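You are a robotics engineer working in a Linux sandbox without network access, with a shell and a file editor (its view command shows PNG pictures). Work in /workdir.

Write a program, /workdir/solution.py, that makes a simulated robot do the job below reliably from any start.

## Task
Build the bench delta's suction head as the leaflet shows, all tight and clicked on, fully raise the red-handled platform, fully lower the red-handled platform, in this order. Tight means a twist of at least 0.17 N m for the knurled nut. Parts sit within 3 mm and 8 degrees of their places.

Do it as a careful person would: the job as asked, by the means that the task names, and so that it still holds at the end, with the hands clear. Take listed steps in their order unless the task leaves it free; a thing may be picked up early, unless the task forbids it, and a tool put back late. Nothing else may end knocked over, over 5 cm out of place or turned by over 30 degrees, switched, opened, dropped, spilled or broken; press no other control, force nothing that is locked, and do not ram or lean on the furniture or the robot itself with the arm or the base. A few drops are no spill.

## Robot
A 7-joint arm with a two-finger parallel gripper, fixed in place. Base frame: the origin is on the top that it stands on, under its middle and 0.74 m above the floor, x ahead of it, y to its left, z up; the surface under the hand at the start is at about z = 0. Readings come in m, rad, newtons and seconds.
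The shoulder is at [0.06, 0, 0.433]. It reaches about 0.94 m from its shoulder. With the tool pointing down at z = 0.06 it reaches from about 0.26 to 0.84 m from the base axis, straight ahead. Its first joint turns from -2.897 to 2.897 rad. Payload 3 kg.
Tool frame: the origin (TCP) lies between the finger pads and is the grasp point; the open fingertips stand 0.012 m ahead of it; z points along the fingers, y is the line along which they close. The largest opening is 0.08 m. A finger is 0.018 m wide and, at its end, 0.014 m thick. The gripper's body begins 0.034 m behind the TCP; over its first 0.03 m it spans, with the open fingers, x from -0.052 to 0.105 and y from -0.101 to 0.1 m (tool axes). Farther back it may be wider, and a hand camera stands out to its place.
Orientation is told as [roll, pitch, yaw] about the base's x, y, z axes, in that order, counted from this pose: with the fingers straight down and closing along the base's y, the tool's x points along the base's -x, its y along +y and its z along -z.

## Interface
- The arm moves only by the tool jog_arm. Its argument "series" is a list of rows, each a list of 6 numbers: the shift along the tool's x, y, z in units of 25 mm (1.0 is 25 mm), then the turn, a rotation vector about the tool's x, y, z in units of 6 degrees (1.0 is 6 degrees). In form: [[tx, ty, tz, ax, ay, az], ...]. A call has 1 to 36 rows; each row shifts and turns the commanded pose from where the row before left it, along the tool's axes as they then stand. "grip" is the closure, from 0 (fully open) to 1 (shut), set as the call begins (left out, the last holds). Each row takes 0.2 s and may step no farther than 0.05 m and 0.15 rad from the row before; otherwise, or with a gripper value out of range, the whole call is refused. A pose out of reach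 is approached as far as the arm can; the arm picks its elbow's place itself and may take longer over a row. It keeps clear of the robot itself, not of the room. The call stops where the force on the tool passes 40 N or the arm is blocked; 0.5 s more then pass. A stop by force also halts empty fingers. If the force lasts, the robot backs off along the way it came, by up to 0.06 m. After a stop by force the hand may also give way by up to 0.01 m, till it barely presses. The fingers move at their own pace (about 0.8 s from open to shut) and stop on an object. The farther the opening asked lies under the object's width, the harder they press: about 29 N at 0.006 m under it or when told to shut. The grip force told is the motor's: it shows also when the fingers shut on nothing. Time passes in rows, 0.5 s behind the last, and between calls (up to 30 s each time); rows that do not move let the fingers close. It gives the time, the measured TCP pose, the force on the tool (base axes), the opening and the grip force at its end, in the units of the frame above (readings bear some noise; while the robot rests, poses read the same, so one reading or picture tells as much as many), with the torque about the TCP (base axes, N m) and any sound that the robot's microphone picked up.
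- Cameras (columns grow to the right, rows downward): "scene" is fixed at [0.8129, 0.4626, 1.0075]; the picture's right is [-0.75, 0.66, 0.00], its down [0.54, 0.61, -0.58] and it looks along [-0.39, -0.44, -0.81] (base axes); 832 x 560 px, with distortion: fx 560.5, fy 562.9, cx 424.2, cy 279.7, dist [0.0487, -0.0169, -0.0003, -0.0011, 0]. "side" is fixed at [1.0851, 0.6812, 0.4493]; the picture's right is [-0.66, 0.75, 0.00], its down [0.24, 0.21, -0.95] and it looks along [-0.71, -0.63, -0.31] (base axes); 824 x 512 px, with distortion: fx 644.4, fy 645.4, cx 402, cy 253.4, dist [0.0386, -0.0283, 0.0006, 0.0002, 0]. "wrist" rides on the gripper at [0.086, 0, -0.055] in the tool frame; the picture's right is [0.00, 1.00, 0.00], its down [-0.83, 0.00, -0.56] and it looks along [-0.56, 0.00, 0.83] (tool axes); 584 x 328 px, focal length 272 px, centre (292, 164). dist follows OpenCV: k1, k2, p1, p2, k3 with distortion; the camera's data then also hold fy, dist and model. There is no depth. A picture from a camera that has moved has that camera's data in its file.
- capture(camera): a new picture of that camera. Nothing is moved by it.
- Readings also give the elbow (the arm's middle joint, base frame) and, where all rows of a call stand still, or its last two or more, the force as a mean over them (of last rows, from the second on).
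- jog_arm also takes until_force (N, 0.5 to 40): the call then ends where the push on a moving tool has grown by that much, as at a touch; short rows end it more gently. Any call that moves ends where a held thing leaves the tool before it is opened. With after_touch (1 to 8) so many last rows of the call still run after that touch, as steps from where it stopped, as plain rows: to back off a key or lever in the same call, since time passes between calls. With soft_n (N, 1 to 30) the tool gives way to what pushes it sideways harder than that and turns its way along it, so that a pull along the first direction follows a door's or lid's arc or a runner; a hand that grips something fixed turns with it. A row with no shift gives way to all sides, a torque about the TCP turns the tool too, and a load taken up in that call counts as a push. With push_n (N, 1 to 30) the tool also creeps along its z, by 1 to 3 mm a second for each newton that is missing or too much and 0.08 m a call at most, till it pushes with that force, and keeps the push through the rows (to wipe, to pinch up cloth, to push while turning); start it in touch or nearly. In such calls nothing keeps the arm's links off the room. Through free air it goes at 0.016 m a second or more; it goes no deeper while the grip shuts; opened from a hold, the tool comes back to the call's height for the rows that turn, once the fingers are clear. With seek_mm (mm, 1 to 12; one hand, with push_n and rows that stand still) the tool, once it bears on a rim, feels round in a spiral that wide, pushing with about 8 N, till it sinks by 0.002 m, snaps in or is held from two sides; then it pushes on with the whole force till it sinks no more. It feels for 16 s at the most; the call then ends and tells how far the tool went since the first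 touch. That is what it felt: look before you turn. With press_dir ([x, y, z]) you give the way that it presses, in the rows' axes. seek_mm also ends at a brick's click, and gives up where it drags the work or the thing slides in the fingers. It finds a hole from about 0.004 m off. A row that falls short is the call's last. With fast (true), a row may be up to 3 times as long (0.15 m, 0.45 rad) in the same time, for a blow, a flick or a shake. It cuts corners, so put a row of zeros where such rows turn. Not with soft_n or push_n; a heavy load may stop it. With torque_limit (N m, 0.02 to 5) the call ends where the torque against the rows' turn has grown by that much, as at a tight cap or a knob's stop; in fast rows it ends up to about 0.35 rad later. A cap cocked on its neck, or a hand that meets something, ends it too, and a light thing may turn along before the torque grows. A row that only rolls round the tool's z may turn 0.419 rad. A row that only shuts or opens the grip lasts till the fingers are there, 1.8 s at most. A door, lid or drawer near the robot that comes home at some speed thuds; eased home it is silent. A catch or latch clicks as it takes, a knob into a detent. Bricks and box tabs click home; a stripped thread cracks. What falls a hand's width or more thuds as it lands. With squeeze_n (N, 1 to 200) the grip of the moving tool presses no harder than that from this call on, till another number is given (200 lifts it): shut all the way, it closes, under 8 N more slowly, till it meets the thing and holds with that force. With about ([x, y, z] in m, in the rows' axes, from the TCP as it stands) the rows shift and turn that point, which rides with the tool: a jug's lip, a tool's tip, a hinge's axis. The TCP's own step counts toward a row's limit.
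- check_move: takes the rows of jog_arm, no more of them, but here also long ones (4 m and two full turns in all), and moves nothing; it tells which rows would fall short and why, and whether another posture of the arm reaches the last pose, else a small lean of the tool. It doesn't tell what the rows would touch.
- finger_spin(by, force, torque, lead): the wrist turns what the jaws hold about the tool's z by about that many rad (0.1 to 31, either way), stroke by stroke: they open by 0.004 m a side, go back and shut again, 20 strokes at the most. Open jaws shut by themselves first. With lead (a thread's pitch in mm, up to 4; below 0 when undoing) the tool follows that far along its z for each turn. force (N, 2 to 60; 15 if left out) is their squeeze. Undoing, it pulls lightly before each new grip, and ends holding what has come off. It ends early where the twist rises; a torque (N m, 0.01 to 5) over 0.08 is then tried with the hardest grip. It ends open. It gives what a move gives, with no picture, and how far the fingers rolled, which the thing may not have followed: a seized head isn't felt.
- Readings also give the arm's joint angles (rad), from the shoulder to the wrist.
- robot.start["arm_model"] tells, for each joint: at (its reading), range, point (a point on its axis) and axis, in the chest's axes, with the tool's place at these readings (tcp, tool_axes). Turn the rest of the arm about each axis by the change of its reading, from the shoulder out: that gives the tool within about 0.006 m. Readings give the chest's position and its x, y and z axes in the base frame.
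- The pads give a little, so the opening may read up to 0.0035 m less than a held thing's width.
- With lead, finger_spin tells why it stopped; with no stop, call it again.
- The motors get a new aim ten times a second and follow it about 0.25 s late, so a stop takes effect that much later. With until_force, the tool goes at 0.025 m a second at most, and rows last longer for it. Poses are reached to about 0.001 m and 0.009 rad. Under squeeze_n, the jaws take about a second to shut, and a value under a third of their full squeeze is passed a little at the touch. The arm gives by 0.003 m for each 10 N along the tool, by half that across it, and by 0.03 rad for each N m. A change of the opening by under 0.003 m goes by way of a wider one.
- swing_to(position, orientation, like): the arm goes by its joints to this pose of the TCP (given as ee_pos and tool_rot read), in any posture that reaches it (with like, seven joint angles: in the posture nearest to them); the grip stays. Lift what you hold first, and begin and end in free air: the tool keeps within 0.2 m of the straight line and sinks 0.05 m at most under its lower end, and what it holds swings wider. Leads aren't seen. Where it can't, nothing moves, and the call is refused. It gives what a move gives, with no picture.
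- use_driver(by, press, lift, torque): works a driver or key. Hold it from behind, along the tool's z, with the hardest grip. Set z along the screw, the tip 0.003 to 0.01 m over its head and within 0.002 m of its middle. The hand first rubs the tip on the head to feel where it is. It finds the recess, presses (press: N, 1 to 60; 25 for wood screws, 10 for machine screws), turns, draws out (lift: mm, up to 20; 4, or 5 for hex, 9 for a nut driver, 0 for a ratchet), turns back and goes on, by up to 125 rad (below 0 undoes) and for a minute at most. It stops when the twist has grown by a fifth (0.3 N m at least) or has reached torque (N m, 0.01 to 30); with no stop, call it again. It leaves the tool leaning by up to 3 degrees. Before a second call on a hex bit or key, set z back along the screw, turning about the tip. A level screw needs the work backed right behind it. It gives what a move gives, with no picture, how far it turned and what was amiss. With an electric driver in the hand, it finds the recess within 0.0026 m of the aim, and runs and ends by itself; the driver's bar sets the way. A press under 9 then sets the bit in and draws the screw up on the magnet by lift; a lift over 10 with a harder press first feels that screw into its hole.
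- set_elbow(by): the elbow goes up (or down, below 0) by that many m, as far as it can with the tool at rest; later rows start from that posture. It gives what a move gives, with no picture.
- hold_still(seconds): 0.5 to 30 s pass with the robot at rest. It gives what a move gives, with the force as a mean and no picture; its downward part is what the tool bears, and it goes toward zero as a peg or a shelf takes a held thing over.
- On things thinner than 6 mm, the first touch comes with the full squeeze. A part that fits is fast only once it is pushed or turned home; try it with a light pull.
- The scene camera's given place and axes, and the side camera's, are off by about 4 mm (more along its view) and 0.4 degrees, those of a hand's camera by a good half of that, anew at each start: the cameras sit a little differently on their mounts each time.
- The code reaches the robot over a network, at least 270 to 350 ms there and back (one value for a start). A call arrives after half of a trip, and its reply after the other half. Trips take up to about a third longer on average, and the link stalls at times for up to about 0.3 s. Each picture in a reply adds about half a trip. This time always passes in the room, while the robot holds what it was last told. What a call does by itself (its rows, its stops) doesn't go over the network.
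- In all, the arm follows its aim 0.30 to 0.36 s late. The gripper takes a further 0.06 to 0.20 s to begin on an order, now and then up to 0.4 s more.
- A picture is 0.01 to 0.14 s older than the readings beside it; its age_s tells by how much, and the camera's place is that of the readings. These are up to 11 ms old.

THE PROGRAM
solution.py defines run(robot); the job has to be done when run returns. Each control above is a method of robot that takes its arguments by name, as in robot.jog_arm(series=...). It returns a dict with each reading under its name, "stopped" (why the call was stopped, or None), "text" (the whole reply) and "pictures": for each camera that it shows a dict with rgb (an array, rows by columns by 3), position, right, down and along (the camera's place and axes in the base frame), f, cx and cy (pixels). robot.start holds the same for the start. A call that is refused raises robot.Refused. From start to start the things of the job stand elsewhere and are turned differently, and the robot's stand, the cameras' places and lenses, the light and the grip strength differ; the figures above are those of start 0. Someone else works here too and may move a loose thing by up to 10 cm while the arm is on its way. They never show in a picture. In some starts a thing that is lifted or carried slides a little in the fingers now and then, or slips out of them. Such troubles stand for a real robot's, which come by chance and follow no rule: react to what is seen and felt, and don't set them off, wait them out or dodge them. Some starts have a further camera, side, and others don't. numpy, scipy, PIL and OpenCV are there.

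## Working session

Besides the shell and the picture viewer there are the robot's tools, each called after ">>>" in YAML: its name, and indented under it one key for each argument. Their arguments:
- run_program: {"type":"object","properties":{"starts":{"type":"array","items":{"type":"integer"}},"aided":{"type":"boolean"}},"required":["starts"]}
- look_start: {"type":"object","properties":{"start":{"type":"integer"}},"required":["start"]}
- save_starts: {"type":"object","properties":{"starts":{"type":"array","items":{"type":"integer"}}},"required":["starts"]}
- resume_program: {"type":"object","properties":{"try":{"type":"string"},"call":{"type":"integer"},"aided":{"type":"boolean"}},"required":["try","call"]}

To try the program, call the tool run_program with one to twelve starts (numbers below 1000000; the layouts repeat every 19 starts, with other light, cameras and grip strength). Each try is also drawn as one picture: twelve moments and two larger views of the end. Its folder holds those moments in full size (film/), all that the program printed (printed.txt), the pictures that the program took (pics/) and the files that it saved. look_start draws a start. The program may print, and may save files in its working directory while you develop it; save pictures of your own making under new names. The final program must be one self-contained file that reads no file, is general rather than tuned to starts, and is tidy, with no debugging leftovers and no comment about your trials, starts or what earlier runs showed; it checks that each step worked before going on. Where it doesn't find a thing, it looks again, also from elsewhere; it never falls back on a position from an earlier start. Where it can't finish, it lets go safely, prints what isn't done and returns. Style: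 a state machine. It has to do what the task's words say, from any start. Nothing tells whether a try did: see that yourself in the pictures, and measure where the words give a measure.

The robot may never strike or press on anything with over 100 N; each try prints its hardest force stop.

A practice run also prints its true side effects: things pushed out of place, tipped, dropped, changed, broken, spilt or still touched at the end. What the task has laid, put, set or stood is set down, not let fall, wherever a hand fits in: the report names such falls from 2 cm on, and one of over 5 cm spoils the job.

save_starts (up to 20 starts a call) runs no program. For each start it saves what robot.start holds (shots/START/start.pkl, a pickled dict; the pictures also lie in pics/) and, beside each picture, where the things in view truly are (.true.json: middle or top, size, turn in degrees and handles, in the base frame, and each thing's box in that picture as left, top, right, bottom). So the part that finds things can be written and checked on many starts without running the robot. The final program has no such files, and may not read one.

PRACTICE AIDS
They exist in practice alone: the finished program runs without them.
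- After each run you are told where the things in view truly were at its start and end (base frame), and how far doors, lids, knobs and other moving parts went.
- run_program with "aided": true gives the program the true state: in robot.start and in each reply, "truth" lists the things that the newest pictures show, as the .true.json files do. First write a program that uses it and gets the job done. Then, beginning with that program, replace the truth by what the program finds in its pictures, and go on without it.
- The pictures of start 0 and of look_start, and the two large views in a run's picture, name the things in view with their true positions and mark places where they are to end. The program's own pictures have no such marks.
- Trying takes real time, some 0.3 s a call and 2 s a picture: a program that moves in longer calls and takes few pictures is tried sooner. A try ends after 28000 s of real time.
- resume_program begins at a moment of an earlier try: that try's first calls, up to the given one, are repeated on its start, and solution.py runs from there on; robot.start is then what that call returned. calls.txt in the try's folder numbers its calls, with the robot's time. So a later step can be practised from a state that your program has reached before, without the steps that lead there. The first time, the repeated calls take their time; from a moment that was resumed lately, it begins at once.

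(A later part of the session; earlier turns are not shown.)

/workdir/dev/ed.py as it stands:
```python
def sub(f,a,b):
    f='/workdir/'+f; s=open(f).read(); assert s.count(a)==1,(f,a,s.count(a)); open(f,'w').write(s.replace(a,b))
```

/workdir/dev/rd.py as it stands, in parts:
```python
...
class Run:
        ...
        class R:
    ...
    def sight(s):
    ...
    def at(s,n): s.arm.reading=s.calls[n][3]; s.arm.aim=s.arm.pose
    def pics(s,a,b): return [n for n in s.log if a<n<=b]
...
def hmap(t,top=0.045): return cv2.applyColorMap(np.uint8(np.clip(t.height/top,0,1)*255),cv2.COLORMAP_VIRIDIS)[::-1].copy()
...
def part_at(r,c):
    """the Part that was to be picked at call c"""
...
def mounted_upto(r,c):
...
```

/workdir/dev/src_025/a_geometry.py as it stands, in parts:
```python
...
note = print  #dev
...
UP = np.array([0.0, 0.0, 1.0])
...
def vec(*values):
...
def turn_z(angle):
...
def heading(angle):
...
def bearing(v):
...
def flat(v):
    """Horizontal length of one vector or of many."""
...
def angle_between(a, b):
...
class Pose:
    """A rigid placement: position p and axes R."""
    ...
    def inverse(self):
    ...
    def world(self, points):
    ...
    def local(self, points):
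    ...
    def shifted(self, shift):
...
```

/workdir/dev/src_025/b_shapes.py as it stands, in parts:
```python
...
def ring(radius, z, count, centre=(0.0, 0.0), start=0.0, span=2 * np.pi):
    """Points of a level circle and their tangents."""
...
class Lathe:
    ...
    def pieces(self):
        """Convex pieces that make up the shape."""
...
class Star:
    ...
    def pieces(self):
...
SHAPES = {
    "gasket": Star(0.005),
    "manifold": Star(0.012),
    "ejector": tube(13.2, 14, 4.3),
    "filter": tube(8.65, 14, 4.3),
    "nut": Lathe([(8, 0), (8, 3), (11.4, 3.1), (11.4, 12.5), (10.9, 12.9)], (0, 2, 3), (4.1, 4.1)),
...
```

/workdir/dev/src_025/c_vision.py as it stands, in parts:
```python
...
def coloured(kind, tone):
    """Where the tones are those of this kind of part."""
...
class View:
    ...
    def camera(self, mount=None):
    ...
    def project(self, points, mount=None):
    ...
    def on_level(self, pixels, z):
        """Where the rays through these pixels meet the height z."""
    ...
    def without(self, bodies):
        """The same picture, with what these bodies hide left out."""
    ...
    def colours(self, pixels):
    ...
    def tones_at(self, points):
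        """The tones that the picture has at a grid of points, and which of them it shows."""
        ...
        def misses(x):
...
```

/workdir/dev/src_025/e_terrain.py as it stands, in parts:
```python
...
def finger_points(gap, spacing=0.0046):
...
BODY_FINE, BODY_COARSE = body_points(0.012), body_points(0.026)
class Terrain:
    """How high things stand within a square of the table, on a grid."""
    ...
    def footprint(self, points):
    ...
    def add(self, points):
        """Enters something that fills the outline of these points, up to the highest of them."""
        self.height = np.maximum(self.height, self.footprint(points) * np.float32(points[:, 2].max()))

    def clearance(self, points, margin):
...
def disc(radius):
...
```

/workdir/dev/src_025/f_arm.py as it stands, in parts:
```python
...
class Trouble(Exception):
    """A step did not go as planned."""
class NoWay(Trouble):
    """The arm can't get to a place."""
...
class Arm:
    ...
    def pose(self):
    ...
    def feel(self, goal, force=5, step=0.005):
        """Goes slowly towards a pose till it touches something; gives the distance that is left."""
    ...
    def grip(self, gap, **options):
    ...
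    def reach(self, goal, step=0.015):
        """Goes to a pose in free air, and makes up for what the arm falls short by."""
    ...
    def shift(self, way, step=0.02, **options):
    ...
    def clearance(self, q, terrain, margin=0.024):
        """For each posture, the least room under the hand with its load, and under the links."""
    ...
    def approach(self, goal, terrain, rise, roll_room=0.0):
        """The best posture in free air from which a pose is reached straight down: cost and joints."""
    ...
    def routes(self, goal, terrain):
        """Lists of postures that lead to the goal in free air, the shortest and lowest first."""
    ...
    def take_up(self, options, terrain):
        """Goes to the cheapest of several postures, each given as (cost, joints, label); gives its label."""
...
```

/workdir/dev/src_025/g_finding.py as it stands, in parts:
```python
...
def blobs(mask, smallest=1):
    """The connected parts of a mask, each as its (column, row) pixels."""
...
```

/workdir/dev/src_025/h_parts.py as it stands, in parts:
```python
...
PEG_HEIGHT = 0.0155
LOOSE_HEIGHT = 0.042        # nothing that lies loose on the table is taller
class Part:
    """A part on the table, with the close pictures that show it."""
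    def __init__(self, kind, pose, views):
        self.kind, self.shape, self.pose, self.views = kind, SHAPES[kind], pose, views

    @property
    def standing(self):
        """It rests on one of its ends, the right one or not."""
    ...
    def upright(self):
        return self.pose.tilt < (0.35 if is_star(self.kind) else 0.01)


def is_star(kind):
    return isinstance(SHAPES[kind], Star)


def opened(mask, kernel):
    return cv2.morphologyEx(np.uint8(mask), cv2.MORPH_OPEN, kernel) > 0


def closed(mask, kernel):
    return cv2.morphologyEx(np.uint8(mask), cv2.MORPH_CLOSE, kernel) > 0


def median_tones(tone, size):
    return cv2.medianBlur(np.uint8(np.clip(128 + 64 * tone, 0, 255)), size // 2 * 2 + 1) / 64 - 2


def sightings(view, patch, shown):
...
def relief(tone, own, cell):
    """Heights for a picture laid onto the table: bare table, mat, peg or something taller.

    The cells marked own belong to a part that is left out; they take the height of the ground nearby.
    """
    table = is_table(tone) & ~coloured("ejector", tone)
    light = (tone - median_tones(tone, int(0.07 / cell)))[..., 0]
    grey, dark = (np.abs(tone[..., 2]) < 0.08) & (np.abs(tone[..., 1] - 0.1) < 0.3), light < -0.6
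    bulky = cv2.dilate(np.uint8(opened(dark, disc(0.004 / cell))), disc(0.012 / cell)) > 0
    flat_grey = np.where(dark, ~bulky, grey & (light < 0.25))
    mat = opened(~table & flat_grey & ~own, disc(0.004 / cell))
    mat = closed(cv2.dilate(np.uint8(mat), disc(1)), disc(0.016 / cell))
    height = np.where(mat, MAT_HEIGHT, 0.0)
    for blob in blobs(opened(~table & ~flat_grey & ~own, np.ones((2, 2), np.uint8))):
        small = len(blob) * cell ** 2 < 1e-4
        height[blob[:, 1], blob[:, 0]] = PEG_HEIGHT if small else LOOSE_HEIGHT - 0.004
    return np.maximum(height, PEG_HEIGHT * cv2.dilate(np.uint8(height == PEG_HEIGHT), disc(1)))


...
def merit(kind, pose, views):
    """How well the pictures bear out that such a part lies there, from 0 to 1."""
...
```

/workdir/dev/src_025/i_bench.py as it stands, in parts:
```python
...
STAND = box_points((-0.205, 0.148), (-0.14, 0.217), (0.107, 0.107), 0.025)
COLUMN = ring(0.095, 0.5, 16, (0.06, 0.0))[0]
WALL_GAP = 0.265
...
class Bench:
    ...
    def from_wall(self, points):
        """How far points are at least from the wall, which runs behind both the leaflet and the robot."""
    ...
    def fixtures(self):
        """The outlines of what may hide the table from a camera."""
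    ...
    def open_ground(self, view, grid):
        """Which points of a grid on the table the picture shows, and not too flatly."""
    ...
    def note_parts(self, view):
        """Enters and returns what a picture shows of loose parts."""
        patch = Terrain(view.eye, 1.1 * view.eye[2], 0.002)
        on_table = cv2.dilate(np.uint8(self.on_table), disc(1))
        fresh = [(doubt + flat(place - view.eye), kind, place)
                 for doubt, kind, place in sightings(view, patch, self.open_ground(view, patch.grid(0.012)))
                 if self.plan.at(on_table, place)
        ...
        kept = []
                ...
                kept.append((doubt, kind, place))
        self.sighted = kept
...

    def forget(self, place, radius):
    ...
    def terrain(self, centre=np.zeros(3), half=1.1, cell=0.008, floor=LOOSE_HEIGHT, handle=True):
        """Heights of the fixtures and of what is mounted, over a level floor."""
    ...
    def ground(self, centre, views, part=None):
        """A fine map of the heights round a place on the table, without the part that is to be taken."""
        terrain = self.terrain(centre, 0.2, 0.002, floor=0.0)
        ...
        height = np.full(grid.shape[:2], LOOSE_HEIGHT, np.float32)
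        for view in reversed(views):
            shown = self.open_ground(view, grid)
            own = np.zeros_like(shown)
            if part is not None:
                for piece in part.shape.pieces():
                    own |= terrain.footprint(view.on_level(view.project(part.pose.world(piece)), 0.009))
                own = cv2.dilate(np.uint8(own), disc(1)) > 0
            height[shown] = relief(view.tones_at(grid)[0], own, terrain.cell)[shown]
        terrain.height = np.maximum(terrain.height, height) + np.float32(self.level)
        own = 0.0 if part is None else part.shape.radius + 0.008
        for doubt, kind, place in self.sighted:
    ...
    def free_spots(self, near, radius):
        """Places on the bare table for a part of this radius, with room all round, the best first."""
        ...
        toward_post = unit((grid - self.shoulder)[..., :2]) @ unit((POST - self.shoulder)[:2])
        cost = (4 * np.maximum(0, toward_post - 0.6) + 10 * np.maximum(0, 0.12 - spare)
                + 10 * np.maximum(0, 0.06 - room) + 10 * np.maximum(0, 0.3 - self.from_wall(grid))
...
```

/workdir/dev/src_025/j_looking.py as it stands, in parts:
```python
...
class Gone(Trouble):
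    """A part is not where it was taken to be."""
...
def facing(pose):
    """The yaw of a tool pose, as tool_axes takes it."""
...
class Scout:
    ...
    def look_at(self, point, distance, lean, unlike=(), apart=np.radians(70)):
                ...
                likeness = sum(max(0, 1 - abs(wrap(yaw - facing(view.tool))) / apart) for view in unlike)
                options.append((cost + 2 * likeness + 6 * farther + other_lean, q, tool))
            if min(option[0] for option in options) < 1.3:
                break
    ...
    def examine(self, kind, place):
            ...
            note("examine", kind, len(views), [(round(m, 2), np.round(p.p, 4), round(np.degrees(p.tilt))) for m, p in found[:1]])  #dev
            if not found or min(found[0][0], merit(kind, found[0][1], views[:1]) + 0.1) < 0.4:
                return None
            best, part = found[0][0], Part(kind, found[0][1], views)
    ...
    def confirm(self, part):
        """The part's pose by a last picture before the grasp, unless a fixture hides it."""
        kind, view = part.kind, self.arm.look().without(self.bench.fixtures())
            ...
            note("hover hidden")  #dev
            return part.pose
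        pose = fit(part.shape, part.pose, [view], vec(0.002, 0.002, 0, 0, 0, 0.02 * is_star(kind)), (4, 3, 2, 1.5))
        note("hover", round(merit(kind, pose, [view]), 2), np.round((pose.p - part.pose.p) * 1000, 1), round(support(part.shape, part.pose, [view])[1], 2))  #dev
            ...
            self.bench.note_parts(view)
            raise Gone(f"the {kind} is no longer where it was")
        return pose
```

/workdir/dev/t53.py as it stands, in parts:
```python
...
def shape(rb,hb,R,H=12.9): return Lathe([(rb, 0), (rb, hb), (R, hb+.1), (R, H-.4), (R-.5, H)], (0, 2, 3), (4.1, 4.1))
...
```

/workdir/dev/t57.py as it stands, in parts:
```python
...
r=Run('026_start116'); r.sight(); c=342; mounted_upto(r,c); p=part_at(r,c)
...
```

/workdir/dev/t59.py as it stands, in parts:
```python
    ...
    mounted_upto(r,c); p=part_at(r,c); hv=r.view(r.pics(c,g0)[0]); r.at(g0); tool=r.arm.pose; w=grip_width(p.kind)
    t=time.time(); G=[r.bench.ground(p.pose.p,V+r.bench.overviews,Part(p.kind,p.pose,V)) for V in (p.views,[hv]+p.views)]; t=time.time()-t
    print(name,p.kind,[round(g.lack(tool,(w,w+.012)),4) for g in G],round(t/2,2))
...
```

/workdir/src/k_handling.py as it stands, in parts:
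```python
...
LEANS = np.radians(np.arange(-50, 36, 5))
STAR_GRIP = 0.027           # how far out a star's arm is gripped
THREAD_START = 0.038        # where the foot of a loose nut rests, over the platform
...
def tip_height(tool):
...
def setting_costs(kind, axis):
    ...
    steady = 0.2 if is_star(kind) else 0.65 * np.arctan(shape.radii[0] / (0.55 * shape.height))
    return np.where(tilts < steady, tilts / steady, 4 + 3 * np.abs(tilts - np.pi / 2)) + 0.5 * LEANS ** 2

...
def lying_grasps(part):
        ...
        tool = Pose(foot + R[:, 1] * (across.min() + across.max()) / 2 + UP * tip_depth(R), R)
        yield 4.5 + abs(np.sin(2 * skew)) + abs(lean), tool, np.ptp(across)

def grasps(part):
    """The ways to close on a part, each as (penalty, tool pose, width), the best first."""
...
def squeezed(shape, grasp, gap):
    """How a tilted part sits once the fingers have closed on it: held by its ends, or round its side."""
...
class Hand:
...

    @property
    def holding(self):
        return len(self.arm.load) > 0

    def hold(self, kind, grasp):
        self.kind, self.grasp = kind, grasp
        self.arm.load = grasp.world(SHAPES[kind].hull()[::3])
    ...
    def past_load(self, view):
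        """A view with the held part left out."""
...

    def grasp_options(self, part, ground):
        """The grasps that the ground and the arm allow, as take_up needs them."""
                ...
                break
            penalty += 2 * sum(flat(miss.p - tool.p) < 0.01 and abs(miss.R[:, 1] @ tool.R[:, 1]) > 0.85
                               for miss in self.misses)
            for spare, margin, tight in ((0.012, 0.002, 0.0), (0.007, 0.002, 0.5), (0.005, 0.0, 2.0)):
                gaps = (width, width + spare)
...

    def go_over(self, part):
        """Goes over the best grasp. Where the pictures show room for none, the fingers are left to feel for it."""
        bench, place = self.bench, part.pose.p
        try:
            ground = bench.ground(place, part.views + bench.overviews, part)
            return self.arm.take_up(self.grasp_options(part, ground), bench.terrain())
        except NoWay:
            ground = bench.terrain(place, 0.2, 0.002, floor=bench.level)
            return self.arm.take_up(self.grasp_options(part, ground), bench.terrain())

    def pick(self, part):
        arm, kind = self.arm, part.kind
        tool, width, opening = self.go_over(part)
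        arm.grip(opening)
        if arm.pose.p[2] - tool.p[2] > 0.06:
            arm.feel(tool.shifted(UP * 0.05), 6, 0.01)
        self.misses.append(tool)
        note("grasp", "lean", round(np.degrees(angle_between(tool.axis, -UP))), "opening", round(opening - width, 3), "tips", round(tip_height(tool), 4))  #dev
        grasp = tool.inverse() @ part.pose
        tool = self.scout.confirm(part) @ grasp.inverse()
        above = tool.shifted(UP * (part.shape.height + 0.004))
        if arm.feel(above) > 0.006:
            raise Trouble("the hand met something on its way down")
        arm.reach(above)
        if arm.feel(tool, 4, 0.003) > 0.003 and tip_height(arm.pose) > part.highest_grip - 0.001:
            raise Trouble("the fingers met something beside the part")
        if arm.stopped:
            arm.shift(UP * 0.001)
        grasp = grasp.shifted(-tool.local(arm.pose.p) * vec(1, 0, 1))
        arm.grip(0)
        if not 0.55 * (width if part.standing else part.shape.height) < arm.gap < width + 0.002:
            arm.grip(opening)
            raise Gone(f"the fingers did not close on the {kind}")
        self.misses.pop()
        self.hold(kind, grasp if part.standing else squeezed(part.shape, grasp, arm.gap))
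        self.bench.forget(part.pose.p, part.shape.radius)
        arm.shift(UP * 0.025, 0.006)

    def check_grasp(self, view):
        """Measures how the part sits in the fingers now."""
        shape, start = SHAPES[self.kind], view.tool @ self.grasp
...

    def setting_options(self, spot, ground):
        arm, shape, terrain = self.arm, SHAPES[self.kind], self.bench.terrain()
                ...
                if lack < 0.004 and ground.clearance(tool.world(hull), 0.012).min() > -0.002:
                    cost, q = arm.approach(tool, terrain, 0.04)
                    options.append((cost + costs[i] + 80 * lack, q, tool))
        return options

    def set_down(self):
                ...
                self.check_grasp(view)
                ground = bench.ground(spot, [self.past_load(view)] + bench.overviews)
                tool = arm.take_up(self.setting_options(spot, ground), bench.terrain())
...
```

View /workdir/v/a.png

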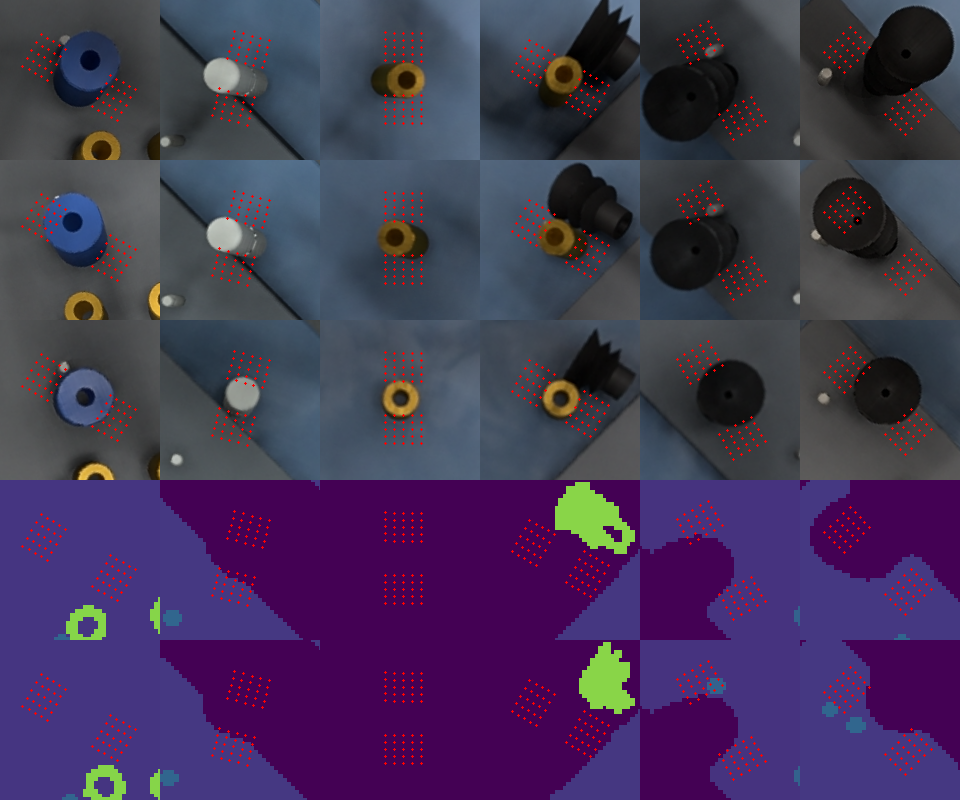

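```bash
cd /workdir; python - <<'E'
import sys; sys.path.insert(0,'dev')
from ed import sub
sub('src/h_parts.py','''        return self.pose.tilt < (0.35 if is_star(self.kind) else 0.01)
''','''        return self.pose.tilt < (0.35 if is_star(self.kind) else 0.01)

    def hides(self, view, patch, z):
        """The cells of a patch, at the height z, that it covers in a picture."""
        outlines = [view.on_level(view.project(self.pose.world(piece)), z) for piece in self.shape.pieces()]
        return grown(np.any([patch.footprint(outline) for outline in outlines], axis=0), disc(1))

    def pegs_beside(self):
        """The places of the pale pegs that its pictures show hard by it, even half hidden."""
        patch = Terrain(self.pose.p, self.shape.radius + 0.009, 0.0007)
        grid = patch.grid(PEG_HEIGHT - 0.001)
        for view in self.views:
            tone, shown = view.tones_at(grid)
            shown &= ~self.hides(view, patch, PEG_HEIGHT - 0.001)
            if shown.any():
                pale = coloured("grey", tone) & (tone[..., 0] > np.median(tone[shown][:, 0]) + 0.3)
                for blob in blobs(opened(pale & shown, disc(1))):
                    yield grid[blob[:, 1], blob[:, 0]].mean(axis=0)
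''')
sub('src/h_parts.py','''def opened(mask, kernel):''','''def grown(mask, kernel):
    return cv2.dilate(np.uint8(mask), kernel) > 0


def opened(mask, kernel):''')
sub('src/h_parts.py','''    bulky = cv2.dilate(np.uint8(opened(dark, disc(0.004 / cell))), disc(0.012 / cell)) > 0
''','''    bulky = grown(opened(dark, disc(0.004 / cell)), disc(0.012 / cell))
''')
sub('src/h_parts.py','closed(cv2.dilate(np.uint8(mat), disc(1)), disc','closed(grown(mat, disc(1)), disc')
sub('src/h_parts.py','PEG_HEIGHT * cv2.dilate(np.uint8(height == PEG_HEIGHT), disc(1))','PEG_HEIGHT * grown(height == PEG_HEIGHT, disc(1))')
sub('src/i_bench.py','''        for view in reversed(views):
            shown = self.open_ground(view, grid)
            own = np.zeros_like(shown)
            if part is not None:
                for piece in part.shape.pieces():
                    own |= terrain.footprint(view.on_level(view.project(part.pose.world(piece)), 0.009))
                own = cv2.dilate(np.uint8(own), disc(1)) > 0
            height[shown] = relief(view.tones_at(grid)[0], own, terrain.cell)[shown]
        terrain.height = np.maximum(terrain.height, height) + np.float32(self.level)
''','''        known = np.zeros(height.shape, bool)
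        for view in reversed(views + self.overviews):
            own = np.zeros_like(known) if part is None else part.hides(view, terrain, 0.009)
            shown = self.open_ground(view, grid) & ~(own & known)
            height[shown] = relief(view.tones_at(grid)[0], own, terrain.cell)[shown]
            known |= shown & ~own & (view in views)
        terrain.height = np.maximum(terrain.height, height) + np.float32(self.level)
        if part is not None and not is_star(part.kind):
            for place in part.pegs_beside():
                terrain.add(ring(0.003, PEG_HEIGHT, 8, place[:2])[0])
''')
sub('src/i_bench.py','''        """A fine map of the heights round a place on the table, without the part that is to be taken."""''','''        """A fine map of the heights round a place, from close views, without the part that is to be taken."""''')
sub('src/i_bench.py','COLUMN = ring(0.095,','COLUMN = ring(0.075,')
sub('src/i_bench.py','on_table = cv2.dilate(np.uint8(self.on_table), disc(1))','on_table = grown(self.on_table, disc(1))')
sub('src/k_handling.py','[self.past_load(view)] + bench.overviews)','[self.past_load(view)])')
s=open('src/k_handling.py').read()
a=s.index('    def go_over(self, part):'); b=s.index('    def check_grasp(self, view):')
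s=s[:a]+'''    def go_over(self, part):
        """Goes over the best grasp. Where the pictures show room for none, the hand is left to feel for it."""
        bench, place = self.bench, part.pose.p
        ground = bench.ground(place, part.views, part)
        for doubted in (0.0, 0.05, 1.0):
            trusted = bench.terrain(place, 0.2, 0.002, floor=bench.level)
            trusted.height = np.where(flat(ground.grid() - place) < doubted, trusted.height, ground.height)
            try:
                return self.arm.take_up(self.grasp_options(part, trusted), bench.terrain())
            except NoWay:
                continue
        raise NoWay(f"the hand can't get at the {part.kind}")

    def line_up(self, part):
        """Hovers over a grasp that the picture from there bears out; gives its tool pose, width and opening."""
        arm = self.arm
        for _ in range(2):
            tool, width, opening = self.go_over(part)
            self.misses.append(tool)
            arm.grip(opening)
            if arm.pose.p[2] - tool.p[2] > 0.06:
                arm.feel(tool.shifted(UP * 0.05), 6, 0.01)
            from_part = part.pose.inverse() @ tool
            self.scout.confirm(part)
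            tool = part.pose @ from_part
            lack = self.bench.ground(part.pose.p, part.views, part).lack(tool, (width, opening), 0.0)
            note("grasp", "lean", round(np.degrees(angle_between(tool.axis, -UP))), "opening", round(opening - width, 3), "tips", round(tip_height(tool), 4), "lack", round(lack, 4))  #dev
            if lack < 0.002:
                break
        return tool, width, opening

    def pick(self, part):
        arm, kind = self.arm, part.kind
        tool, width, opening = self.line_up(part)
        above = tool.shifted(UP * (part.shape.height + 0.004))
        if arm.feel(above) > 0.006 or arm.stopped:
            raise Trouble("the hand met something on its way down")
        arm.reach(above)
        if arm.feel(tool, 4, 0.003) > 0.003 and tip_height(arm.pose) > part.highest_grip - 0.001:
            raise Trouble("the fingers met something beside the part")
        if arm.stopped:
            arm.shift(UP * 0.001)
        grasp = (tool.inverse() @ part.pose).shifted(-tool.local(arm.pose.p) * vec(1, 0, 1))
        arm.grip(0)
        if not 0.55 * (width if part.standing else part.shape.height) < arm.gap < width + 0.002:
            arm.grip(opening)
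            raise Gone(f"the fingers did not close on the {kind}")
        if part.standing and arm.force > 2.5 + 2 * len(self.misses_near(tool)):
            arm.grip(opening)
            raise Trouble(f"the fingers caught something along with the {kind}")
        self.misses.pop()
        self.hold(kind, grasp if part.standing else squeezed(part.shape, grasp, arm.gap))
        self.bench.forget(part.pose.p, part.shape.radius)
        arm.shift(UP * 0.025, 0.006)

'''+s[b:]
open('src/k_handling.py','w').write(s)
sub('src/k_handling.py','''            penalty += 2 * sum(flat(miss.p - tool.p) < 0.01 and abs(miss.R[:, 1] @ tool.R[:, 1]) > 0.85
                               for miss in self.misses)
''','''            for miss in self.misses_near(tool):
                penalty += 1.5 * (abs(miss.R[:, 1] @ tool.R[:, 1]) > 0.85) + 1.5 * (miss.R[:, 0] @ tool.R[:, 0] > 0.95)
''')
sub('src/k_handling.py','''    def grasp_options(self, part, ground):''','''    def misses_near(self, tool):
        return [miss for miss in self.misses if flat(miss.p - tool.p) < 0.01]

    def grasp_options(self, part, ground):''')
sub('src/f_arm.py','''    @property
    def stopped(self):''','''    @property
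    def force(self):
        return np.linalg.norm(self.reading["wrist_force"])

    @property
    def stopped(self):''')
sub('src/j_looking.py','''        """The part's pose by a last picture before the grasp, unless a fixture hides it."""''','''        """Brings the part's pose up to date with a last picture before the grasp, unless a fixture hides it."""''')
sub('src/j_looking.py','''            return part.pose
''','''            return
''')
sub('src/j_looking.py','''is no longer where it was")
        return pose
''','''is no longer where it was")
        part.pose, part.views = pose, [view] + part.views
''')
sub('src/j_looking.py','''                options.append((cost + 2 * likeness + 6 * farther + other_lean, q, tool))
''','''                sight = point - np.arange(0.06, distance + farther, 0.01)[:, None] * camera.axis
                hidden = ((terrain.clearance(sight, 0.008) < 0) & (sight[:, 2] > LOOSE_HEIGHT)).any() and self.bench.surveyed
                options.append((cost + 2 * likeness + 6 * farther + other_lean + 4 * hidden, q, tool))
''')
sub('src/j_looking.py','''            if not found or min(found[0][0], merit(kind, found[0][1], views[:1]) + 0.1) < 0.4:
''','''            if not found or found[0][0] < 0.4 or len(views) == 2 and merit(kind, found[0][1], views[:1]) < 0.3:
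''')
for f in ('t59','t57','t55','t49'):
    s=open(f'dev/{f}.py').read().replace('+r.bench.overviews',''); open(f'dev/{f}.py','w').write(s)
E
python dev/t57.py | head -8; python dev/t59.py
```

```text
[0.212  0.0002 0.0143] 0.016735567751760952 2
options 48 finite 6 routes [5, 8, 5, 8] start clear 0.016 best [2.6, 3.0]
 | 2.6 yaw -165 lean 15 w 0.023+0.012 tips 0.0113
 | 3.0 yaw -165 lean 20 w 0.023+0.012 tips 0.0113
 | 3.1 yaw -165 lean 15 w 0.023+0.007 tips 0.0113
 | 3.1 yaw 180 lean 20 w 0.023+0.012 tips 0.0113
 | 3.5 yaw -165 lean 20 w 0.023+0.007 tips 0.0113
 | 3.6 yaw 180 lean 20 w 0.023+0.007 tips 0.0113
026_start132 ejector [0.0078, 0.0078] 0.12
026_start121 muffler [0.0, 0.0] 0.14
022_start24 filter [0.0007, 0.0007] 0.1
022_start24 filter [0.0, 0.0] 0.1
026_start125 cup [0.0054, 0.0054] 0.1
025_start122 cup [0.0, 0.0044] 0.12
```

View /workdir/v/a.png

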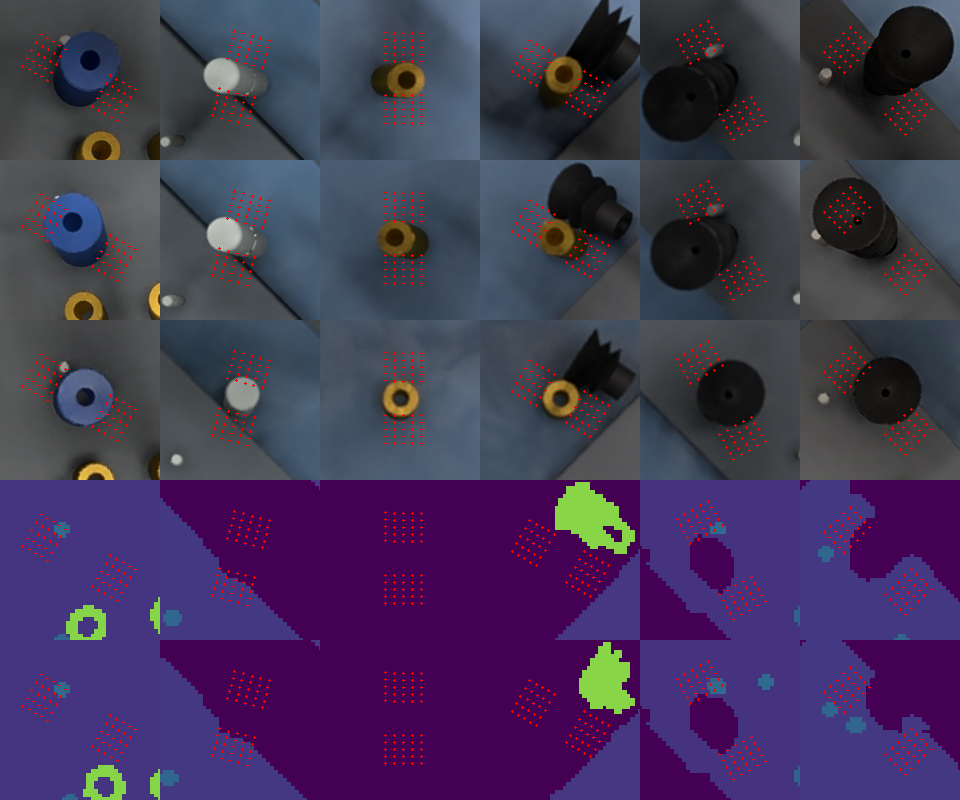

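```bash
cd /workdir; cat > dev/t60.py <<'E'
from rd import *
import glob
N=0
for d in sorted(glob.glob('/workdir/runs/02[56]_start*/data.pkl'))[int(sys.argv[1])::2]:
    name=d.split('/')[3]; r=Run(name)
    for m in re.finditer(r'>> PICK .* call (\d+)',r.text):
        c=int(m.group(1)); mounted_upto(r,c); p=part_at(r,c)
        if is_star(p.kind): continue
        hv=r.view(r.pics(c,c+30)[0]).without(r.bench.fixtures()); N+=1
        O=r.hand.grasp_options(p,r.bench.ground(p.pose.p,p.views,p)); o=min(O,key=lambda o:o[0],default=(np.inf,))
        if not np.isfinite(o[0]): print(name,c,p.kind,'NONE'); continue
        tool,w,op=o[2]; p.views=[hv]+p.views; lack=r.bench.ground(p.pose.p,p.views,p).lack(tool,(w,op),0.0)
        if lack>=.002 or o[0]>2.2: print(name,c,p.kind,p.pose.p,round(np.degrees(p.pose.tilt)),f'cost {o[0]:.1f} lack {lack:.4f} tips {tip_height(tool):.4f}',flush=True)
print(N)
E
(python dev/t60.py 0 > /tmp/o0 2>&1 &  python dev/t60.py 1 > /tmp/o1 2>&1; wait); cat /tmp/o0 /tmp/o1
```

```text
025_start114 467 cup [0.3936 0.1668 0.0219] 0 cost 0.3 lack 0.0048 tips 0.0123
025_start117 422 cup [0.5433 0.2346 0.014 ] 180 cost 4.9 lack 0.0000 tips 0.0044
025_start122 104 filter [0.4197 0.2446 0.0145] 0 cost 0.6 lack 0.0070 tips 0.0095
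025_start122 185 nut [0.4822 0.2983 0.0062] 0 cost 0.2 lack 0.0051 tips 0.0032
025_start122 260 nut [0.3376 0.4366 0.0055] 0 cost 0.2 lack 0.0057 tips 0.0026
025_start130 78 ejector [0.4445 0.3484 0.0061] 0 cost 0.2 lack 0.0073 tips 0.0011
025_start130 152 filter [0.1955 0.167  0.0104] 32 cost 4.1 lack 0.0001 tips 0.0016
025_start130 242 nut [0.3004 0.2471 0.014 ] 0 cost 0.3 lack 0.0055 tips 0.0110
025_start130 276 nut [0.355  0.2633 0.0142] 0 cost 0.2 lack 0.0272 tips 0.0113
026_start119 150 filter [0.2251 0.1245 0.0083] 90 cost 2.1 lack 0.0073 tips 0.0011
026_start121 104 filter [0.1382 0.3536 0.0145] 0 cost 0.3 lack 0.0070 tips 0.0095
026_start121 285 nut [0.2279 0.5467 0.0064] 0 cost 0.3 lack 0.0049 tips 0.0034
026_start121 455 cup [0.113  0.3069 0.0215] 0 cost 0.5 lack 0.0047 tips 0.0118
026_start125 296 nut [0.4775 0.2597 0.0096] 44 cost 0.6 lack 0.0038 tips 0.0037
026_start125 424 cup [0.4325 0.3538 0.0127] 0 cost 0.2 lack 0.0134 tips 0.0031
026_start125 464 cup [0.1625 0.1971 0.0125] 0 cost 7.5 lack 0.0000 tips 0.0117
026_start127 107 filter [ 0.3029 -0.254   0.0149] 0 cost 0.3 lack 0.0288 tips 0.0099
026_start129 131 filter [0.1716 0.1416 0.0055] 0 cost 3.8 lack 0.0000 tips 0.0055
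107
025_start115 114 filter [0.3731 0.1369 0.0147] 0 cost 0.6 lack 0.0068 tips 0.0097
025_start115 145 filter [0.2531 0.2139 0.0146] 0 cost 0.5 lack 0.0289 tips 0.0096
025_start115 207 nut [0.5084 0.1152 0.0063] 0 cost 0.2 lack 0.0051 tips 0.0034
025_start115 421 cup [0.387  0.0749 0.021 ] 0 cost 0.3 lack 0.0272 tips 0.0114
025_start118 373 cup [0.1828 0.208  0.0135] 0 cost 2.9 lack 0.0000 tips 0.0062
025_start124 103 filter [0.42   0.0692 0.0139] 0 cost 0.6 lack 0.0076 tips 0.0089
025_start124 440 cup [ 0.4816 -0.0487  0.0202] 0 cost 0.3 lack 0.0059 tips 0.0106
026_start116 280 nut [0.2657 0.007  0.0143] 0 cost 0.8 lack 0.0052 tips 0.0113
026_start116 342 nut [0.2121 0.0002 0.0144] 0 cost 2.6 lack 0.0000 tips 0.0114
026_start116 417 nut [0.2124 0.0001 0.0145] 0 cost 3.1 lack 0.0000 tips 0.0115
026_start116 458 nut [0.2126 0.0003 0.0143] 0 cost 2.6 lack 0.0000 tips 0.0113
026_start116 608 nut [0.2127 0.0001 0.0143] 0 cost 3.1 lack 0.0000 tips 0.0114
026_start116 629 nut [0.2125 0.0002 0.0142] 0 cost 3.1 lack 0.0000 tips 0.0112
026_start120 254 nut [0.185  0.2331 0.0141] 0 cost 2.4 lack 0.0237 tips 0.0122
026_start120 306 nut [0.2724 0.4662 0.0101] 44 cost 5.6 lack 0.0000 tips 0.0090
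026_start120 404 muffler [0.2333 0.1963 0.0081] 95 cost 9.2 lack 0.0004 tips 0.0056
026_start120 434 muffler [0.3766 0.1332 0.008 ] 99 cost 4.5 lack 0.0000 tips 0.0010
026_start120 468 muffler [0.3793 0.1296 0.0075] 97 cost 4.5 lack 0.0000 tips 0.0010
026_start120 557 cup [0.0351 0.267  0.0129] 0 cost 2.4 lack 0.0000 tips 0.0032
026_start120 584 cup [0.1339 0.2639 0.0211] 0 cost 2.4 lack 0.0000 tips 0.0132
026_start123 104 ejector [0.4156 0.0769 0.0149] 0 cost 0.3 lack 0.0068 tips 0.0099
026_start123 327 nut [0.1541 0.2349 0.0065] 0 cost 3.3 lack 0.0000 tips 0.0069
026_start123 512 cup [0.2061 0.04   0.0215] 0 cost 2.9 lack 0.0000 tips 0.0168
026_start126 190 nut [ 0.6946 -0.5372  0.0055] 0 cost 3.3 lack 0.0000 tips 0.0057
026_start126 363 cup [ 0.5811 -0.6467  0.0128] 0 cost 2.7 lack 0.0000 tips 0.0031
026_start126 390 cup [ 0.5959 -0.5413  0.0211] 0 cost 0.3 lack 0.0050 tips 0.0115
026_start128 368 muffler [0.238  0.3091 0.0184] 0 cost 0.3 lack 0.0048 tips 0.0117
026_start128 456 cup [0.0805 0.3625 0.0214] 0 cost 0.4 lack 0.0048 tips 0.0117
026_start131 444 cup [ 0.4678 -0.2209  0.0126] 0 cost 0.2 lack 0.0046 tips 0.0030
118
```

```bash
cd /workdir; python - <<'E'
import sys; sys.path.insert(0,'dev')
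from ed import sub
sub('src/h_parts.py','''SHAPES[kind], pose, views

''','''SHAPES[kind], pose, views
        self.glimpses = []      # pictures from just over a grasp

''')
sub('src/h_parts.py','for view in self.views:','for view in self.views + self.glimpses:')
sub('src/j_looking.py','''        part.pose, part.views = pose, [view] + part.views
''','''        part.pose = pose
        part.glimpses.append(view)
''')
sub('dev/t60.py','p.views=[hv]+p.views','p.glimpses=[hv]')
sub('dev/t60.py',"if lack>=.002 or o[0]>2.2:","pegs=len(list(p.pegs_beside()))*(p.pose.p[2]-p.shape.height/2<.004)\n        if lack>=.002 or pegs:")
sub('dev/t60.py',"tips {tip_height(tool):.4f}'","tips {tip_height(tool):.4f} table pegs {pegs}'")
E
(python dev/t60.py 0 > /tmp/o0 2>&1 &  python dev/t60.py 1 > /tmp/o1 2>&1; wait); cat /tmp/o0 /tmp/o1; sed -n "/>> FETCH \[('muffler/,/>> MOUNT \[('muffler/p" runs/026_start120/log.txt | grep -v "examine muffler [123]" | cut -c1-170
```

```text
025_start114 434 cup [0.546  0.2569 0.014 ] 0 cost 0.2 lack 0.0000 tips 0.0044 table pegs 2
025_start114 467 cup [0.3936 0.1668 0.0219] 0 cost 0.3 lack 0.0042 tips 0.0123 table pegs 0
025_start122 104 filter [0.4197 0.2446 0.0145] 0 cost 0.6 lack 0.0070 tips 0.0095 table pegs 0
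025_start130 152 filter [0.1955 0.167  0.0104] 32 cost 4.1 lack 0.0000 tips 0.0016 table pegs 1
025_start130 242 nut [0.3004 0.2471 0.014 ] 0 cost 0.3 lack 0.0055 tips 0.0110 table pegs 0
026_start119 150 filter [0.2251 0.1245 0.0083] 90 cost 2.1 lack 0.0000 tips 0.0011 table pegs 1
026_start121 104 filter [0.1382 0.3536 0.0145] 0 cost 0.3 lack 0.0070 tips 0.0095 table pegs 0
026_start121 132 filter [0.0079 0.3397 0.0081] 89 cost 1.7 lack 0.0000 tips 0.0010 table pegs 1
026_start121 455 cup [0.113  0.3069 0.0215] 0 cost 0.5 lack 0.0047 tips 0.0118 table pegs 0
026_start125 255 nut [0.2213 0.2058 0.0051] 0 cost 1.0 lack 0.0000 tips 0.0075 table pegs 1
026_start125 296 nut [0.4775 0.2597 0.0096] 44 cost 0.6 lack 0.0000 tips 0.0037 table pegs 1
026_start125 424 cup [0.4325 0.3538 0.0127] 0 cost 0.2 lack 0.0134 tips 0.0031 table pegs 3
107
025_start115 114 filter [0.3731 0.1369 0.0147] 0 cost 0.6 lack 0.0068 tips 0.0097 table pegs 0
025_start115 421 cup [0.387  0.0749 0.021 ] 0 cost 0.3 lack 0.0051 tips 0.0114 table pegs 0
025_start124 103 filter [0.42   0.0692 0.0139] 0 cost 0.6 lack 0.0076 tips 0.0089 table pegs 0
025_start124 440 cup [ 0.4816 -0.0487  0.0202] 0 cost 0.3 lack 0.0059 tips 0.0106 table pegs 0
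026_start116 280 nut [0.2657 0.007  0.0143] 0 cost 0.8 lack 0.0052 tips 0.0113 table pegs 0
026_start126 390 cup [ 0.5959 -0.5413  0.0211] 0 cost 0.3 lack 0.0050 tips 0.0115 table pegs 0
026_start128 368 muffler [0.238  0.3091 0.0184] 0 cost 0.3 lack 0.0048 tips 0.0117 table pegs 0
026_start128 456 cup [0.0805 0.3625 0.0214] 0 cost 0.4 lack 0.0048 tips 0.0117 table pegs 0
118
>> FETCH [('muffler', 3)] t 1405.8 call 394
examine muffler 4 [(0.7, array([0.2333, 0.1964, 0.0082]), 95)]
>> PICK [('muffler', 3)] t 1429.6 call 404
grasp lean 40 opening 0.005 tips 0.0056
hover 0.6 [ 0.4 -0.2  0. ] 1.0
>> SET_DOWN [('muffler', 3)] t 1450.5 call 413
in hand [0.05 0.11] [(array([0., 0., 0.]), 0.0), (array([ 1.6, -0. ,  0.3]), 14.8)]
set down [0.38 0.13 0.  ] left 0.0057 lean 45 tilt 91
>> FETCH [('muffler', 3)] t 1469.2 call 422
examine muffler 4 [(0.63, array([0.3766, 0.1332, 0.008 ]), 99)]
>> PICK [('muffler', 3)] t 1495.9 call 434
grasp lean 5 opening 0.012 tips 0.001
hover 0.61 [ 0.8 -0.2  0. ] 1.0
>> SET_DOWN [('muffler', 3)] t 1517.6 call 445
in hand [0.28 0.46] [(array([ 0.2, -0.3,  0.4]), 0.0), (array([ 0.1, -0.3, -0.4]), 7.8)]
set down [0.38 0.13 0.  ] left 0.0041 lean 5 tilt 91
>> FETCH [('muffler', 3)] t 1544.7 call 455
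examine muffler 4 [(0.66, array([0.3793, 0.1296, 0.0075]), 97)]
>> PICK [('muffler', 3)] t 1574.9 call 468
grasp lean 0 opening 0.012 tips 0.001
hover 0.67 [-0.   0.4  0. ] 1.0
>> SET_DOWN [('muffler', 3)] t 1590.0 call 476
in hand [0.31 0.56] [(array([-0. , -0.1,  0.1]), 0.0), (array([ 0.5, -0.1, -1.1]), 8.5)]
set down [0.38 0.13 0.  ] left 0.0039 lean 0 tilt 89
>> FETCH [('muffler', 3)] t 1612.6 call 486
examine muffler 4 [(0.65, array([0.3802, 0.1306, 0.008 ]), 94)]
>> PICK [('muffler', 3)] t 1638.1 call 498
grasp lean 50 opening 0.012 tips 0.001
hover 0.64 [-0.3  0.3  0. ] 1.0
>> SET_DOWN [('muffler', 3)] t 1662.7 call 510
in hand [0.31 0.19] [(array([ 0.1, -0. ,  0.1]), 0.0), (array([-0.2, -0. , -0.1]), 6.3)]
set down [0.38 0.13 0.  ] left 0.0038 lean 35 tilt 9
>> FETCH [('muffler', 3)] t 1688.0 call 519
>> PICK [('muffler', 3)] t 1700.8 call 525
grasp lean 0 opening 0.012 tips 0.0032
hover 0.52 [-0.2 -0.8  0. ] 1.0
>> MOUNT [('muffler', 3)] t 1718.3 call 534
```

```bash
cd /workdir; cat > dev/t61.py <<'E'
from rd import *
r=Run('026_start120'); r.sight(); ims=[]
for c in (434,468,498):
    mounted_upto(r,c); p=part_at(r,c); g=r.bench.ground(p.pose.p,p.views,p); T=r.bench.terrain(); print(c,np.degrees(bearing(p.pose.axis)))
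    for pen,tool,w in grasps(p)[:6]:
        print(f'{pen:.2f} yaw {np.degrees(facing(tool)):.0f} lean {np.degrees(np.arcsin(-tool.R[2,0])):.0f} a {r.arm.approach(tool,T,0.05)[0]:.1f}', 'fing',round(g.clearance(tool.world(finger_points(w+.007)),.002).min(),3),'body',round(g.clearance(tool.world(BODY_FINE),.006).min(),3))
    ims.append(hmap(g))
v=r.bench.overviews; grid=g.grid(.009); v=max(v,key=lambda v:r.bench.open_ground(v,grid).sum())
cv2.imwrite('/workdir/v/a.png',cv2.resize(np.hstack(ims+[np.uint8(v.colours(v.project(grid)))[::-1,:,::-1]]),None,fx=1.5,fy=1.5,interpolation=cv2.INTER_NEAREST))
E
python dev/t61.py
```

```text
434 -32.9716715333282
1.23 yaw -33 lean -50 a inf fing 0.0 body -0.141
1.23 yaw 147 lean 35 a 1.1 fing 0.0 body -0.054
1.40 yaw -33 lean -45 a inf fing 0.0 body -0.125
1.42 yaw 147 lean 30 a 1.1 fing 0.0 body -0.02
4.08 yaw -33 lean -5 a 0.4 fing 0.0 body 0.045
4.08 yaw 147 lean 5 a 0.4 fing 0.0 body 0.045
468 11.832773233632542
1.17 yaw 12 lean -50 a inf fing 0.0 body -0.007
1.17 yaw -168 lean 35 a 0.9 fing 0.0 body -0.032
1.34 yaw 12 lean -45 a inf fing 0.0 body -0.001
1.36 yaw -168 lean 30 a 0.5 fing 0.0 body -0.02
4.13 yaw 12 lean -5 a 0.3 fing 0.0 body 0.045
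4.13 yaw 12 lean -0 a 0.4 fing 0.0 body 0.046
498 -131.83840948875718
1.02 yaw -132 lean -50 a 0.6 fing 0.001 body 0.005
1.02 yaw 48 lean 35 a 0.6 fing 0.001 body 0.001
1.19 yaw -132 lean -45 a 0.6 fing 0.001 body 0.012
1.21 yaw 48 lean 30 a 0.6 fing 0.001 body 0.011
1.36 yaw -132 lean -40 a 0.6 fing 0.001 body 0.018
1.41 yaw 48 lean 25 a 0.6 fing 0.001 body 0.02
```

View /workdir/v/a.png

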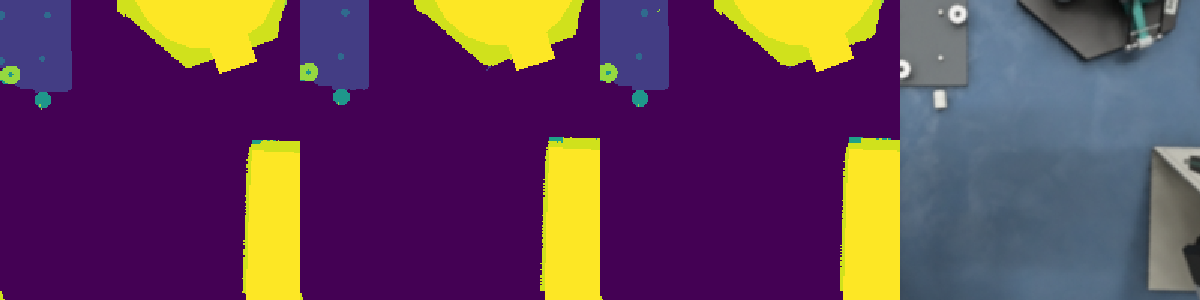

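```bash
cd /workdir; python - <<'E'
import sys; sys.path.insert(0,'dev')
from ed import sub
sub('src/k_handling.py','''    def setting_options(self, spot, ground):''','''    def righting_cost(self, tool, ground, terrain):
        """How hard it is to stand the held part up later, if it is laid on its side from this pose."""
        ways = grasps(Part(self.kind, tool @ self.grasp, []))[:4]
        return min([5.0] + [self.arm.approach(way, terrain, 0.05)[0] for _, way, width in ways
                            if ground.lack(way, (width, width + 0.012)) < 0.003])

    def setting_options(self, spot, ground):''')
sub('src/k_handling.py','''                    cost, q = arm.approach(tool, terrain, 0.04)
''','''                    cost, q = arm.approach(tool, terrain, 0.04)
                    if costs[i] >= LYING_COST and np.isfinite(cost):
                        cost += self.righting_cost(tool, ground, terrain)
''')
sub('src/k_handling.py','tilts / steady, 4 + 3 * np.abs','tilts / steady, LYING_COST + 3 * np.abs')
sub('src/k_handling.py','yield 4.5 + abs(np.sin(2 * skew))','yield LYING_COST + 0.5 + abs(np.sin(2 * skew))')
sub('src/k_handling.py','''STAR_GRIP = 0.027 ''','''LYING_COST = 4.0            # of a move that leaves a part on its side
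STAR_GRIP = 0.027 ''')
sub('src/i_bench.py','10 * np.maximum(0, 0.12 - spare)','10 * np.maximum(0, 0.15 - spare)')
E
cat > dev/t62.py <<'E'
from rd import *
import glob
rng=np.random.default_rng(int(sys.argv[1])); N=bad=0
for d in sorted(glob.glob('/workdir/runs/02[56]_start*/data.pkl'))[int(sys.argv[1])::2]:
    name=d.split('/')[3]; r=Run(name); b=r.bench
    P=[(m.group(1),np.array(eval(m.group(2))),int(m.group(3))) for m in re.finditer(r'examine (\w+) \d .*array\(\[(.*?)\].*\n>> PICK.* call (\d+)',r.text)]
    for kind,p0,c in P*2:
        mounted_upto(r,c); r.at(max(n for n in r.calls if n<=c)); S=SHAPES[kind]; F=b.terrain(floor=0.0)
        p=p0+heading(rng.uniform(0,7))*rng.uniform(.04,.1); p[2]=S.height/2+b.level
        if F.clearance(p*vec(1,1,0),float(S.radius))<-.001 or not b.plan.at(b.on_table,p): continue
        part=Part(kind,Pose(p,turn_z(rng.uniform(0,7))),[]); N+=1
        O=r.hand.grasp_options(part,b.terrain(p,.2,.002,floor=b.level)); O=sorted([o for o in O if np.isfinite(o[0])],key=lambda o:o[0]); T=b.terrain()
        if not any(r.arm.routes(o[1],T) for o in O[:4]):
            bad+=1; print(name,kind,p,'options',len(O),'shoulder',round(flat(p-b.shoulder),3),'delta',round(flat(p-b.platform.p),3),'leaflet',b.leaflet.local(p)[:2],'wall',round(float(b.from_wall(p)),2),flush=True)
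print(N,bad)
E
time (python dev/t62.py 0 > /tmp/o0 2>&1 &  python dev/t62.py 1 > /tmp/o1 2>&1; wait); cat /tmp/o0 /tmp/o1
```

```text
026_start125 filter [0.6101 0.0738 0.0055] options 0 shoulder 0.555 delta 0.124 leaflet [0.2936 0.3709] wall 0.67
241 1
025_start124 gasket [ 0.4432 -0.5666  0.001 ] options 0 shoulder 0.684 delta 0.342 leaflet [ 0.2676 -0.0182] wall 0.58
025_start124 gasket [ 0.5068 -0.4933  0.001 ] options 0 shoulder 0.666 delta 0.298 leaflet [0.3283 0.0576] wall 0.65
026_start126 nut [ 0.7607 -0.494   0.0054] options 0 shoulder 0.857 delta 0.434 leaflet [0.0735 0.7202] wall 0.22
253 3
real	0m59.492s
user	1m34.894s
sys	0m0.359s
```

```bash
cd /workdir; python - <<'E'
import sys; sys.path.insert(0,'dev')
from ed import sub
sub('src/e_terrain.py','''        self.height = np.maximum(self.height, self.footprint(points) * np.float32(points[:, 2].max()))
''','''        np.maximum(self.height, points[:, 2].max(), out=self.height, where=self.footprint(points))
''')
E
python dev/t49.py | cut -c1-200; grep -B3 -A6 "^MEASURE" runs/026_start123/log.txt runs/026_start128/log.txt | cut -c1-170; python - <<'E'
import sys; sys.path.insert(0,'dev')
from rd import *
r=Run('026_start120'); r.sight(); mounted_upto(r,434); p=part_at(r,434); r.at(445); r.hand.hold('muffler',r.arm.pose.shifted(-UP*.025).inverse()@p.pose)
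spot=next(r.bench.free_spots(r.arm.pose.p,.008)); t=time.time(); O=r.hand.setting_options(spot,r.bench.ground(spot,[])); print(spot,time.time()-t,np.round(sorted(o[0] for o in O)[::6],1))
E
python dev/build.py dev
```

```text
runs/026_start123/log.txt->> SURVEY [('gasket', 3)] t 0.0 call 0
runs/026_start123/log.txt->> MEASURE [('gasket', 3)] t 22.2 call 12
runs/026_start123/log.txt:MEASURE: the close pictures don't bear out the platform's place
runs/026_start123/log.txt->> MEASURE [('gasket', 3)] t 52.1 call 22
runs/026_start123/log.txt->> FETCH [('gasket', 3)] t 86.5 call 40
runs/026_start123/log.txt-examine gasket 1 [(0.88, array([ 0.3391, -0.4282,  0.0227]), 0)]
runs/026_start123/log.txt-examine gasket 2 [(0.85, array([ 0.3392, -0.4284,  0.0224]), 0)]
runs/026_start123/log.txt->> PICK [('gasket', 3)] t 94.6 call 44
runs/026_start123/log.txt-grasp lean 0 opening 0.012 tips 0.0194
--
runs/026_start128/log.txt->> SURVEY [('gasket', 3)] t 0.0 call 0
runs/026_start128/log.txt->> MEASURE [('gasket', 3)] t 27.4 call 13
runs/026_start128/log.txt:MEASURE: the close pictures don't bear out the platform's place
runs/026_start128/log.txt->> MEASURE [('gasket', 3)] t 54.2 call 23
runs/026_start128/log.txt->> FETCH [('gasket', 3)] t 96.2 call 43
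runs/026_start128/log.txt-examine gasket 1 [(0.87, array([0.7006, 0.4243, 0.0218]), 0)]
runs/026_start128/log.txt-examine gasket 2 [(0.86, array([0.7006, 0.4244, 0.0219]), 0)]
runs/026_start128/log.txt->> PICK [('gasket', 3)] t 104.7 call 47
runs/026_start128/log.txt-grasp lean 5 opening 0.012 tips 0.0189
[0.37 0.12 0.  ] 3.583717107772827 [4.8 4.9 5.  5.  5.1 5.2 5.2 5.3 5.5 6.8 9.5 9.6]
2221 lines
Traceback (most recent call last):
  File "/workdir/dev/t49.py", line 3, in <module>
    r=Run(f'022_start{n}'); r.sight()
  File "/workdir/dev/rd.py", line 9, in __init__
    d=s.d=pickle.load(open(f'/workdir/runs/{name}/data.pkl','rb'))
                      ~~~~^^^^^^^^^^^^^^^^^^^^^^^^^^^^^^^^^^^^^^^
FileNotFoundError: [Errno 2] No such file or directory: '/workdir/runs/022_start37/data.pkl'
```

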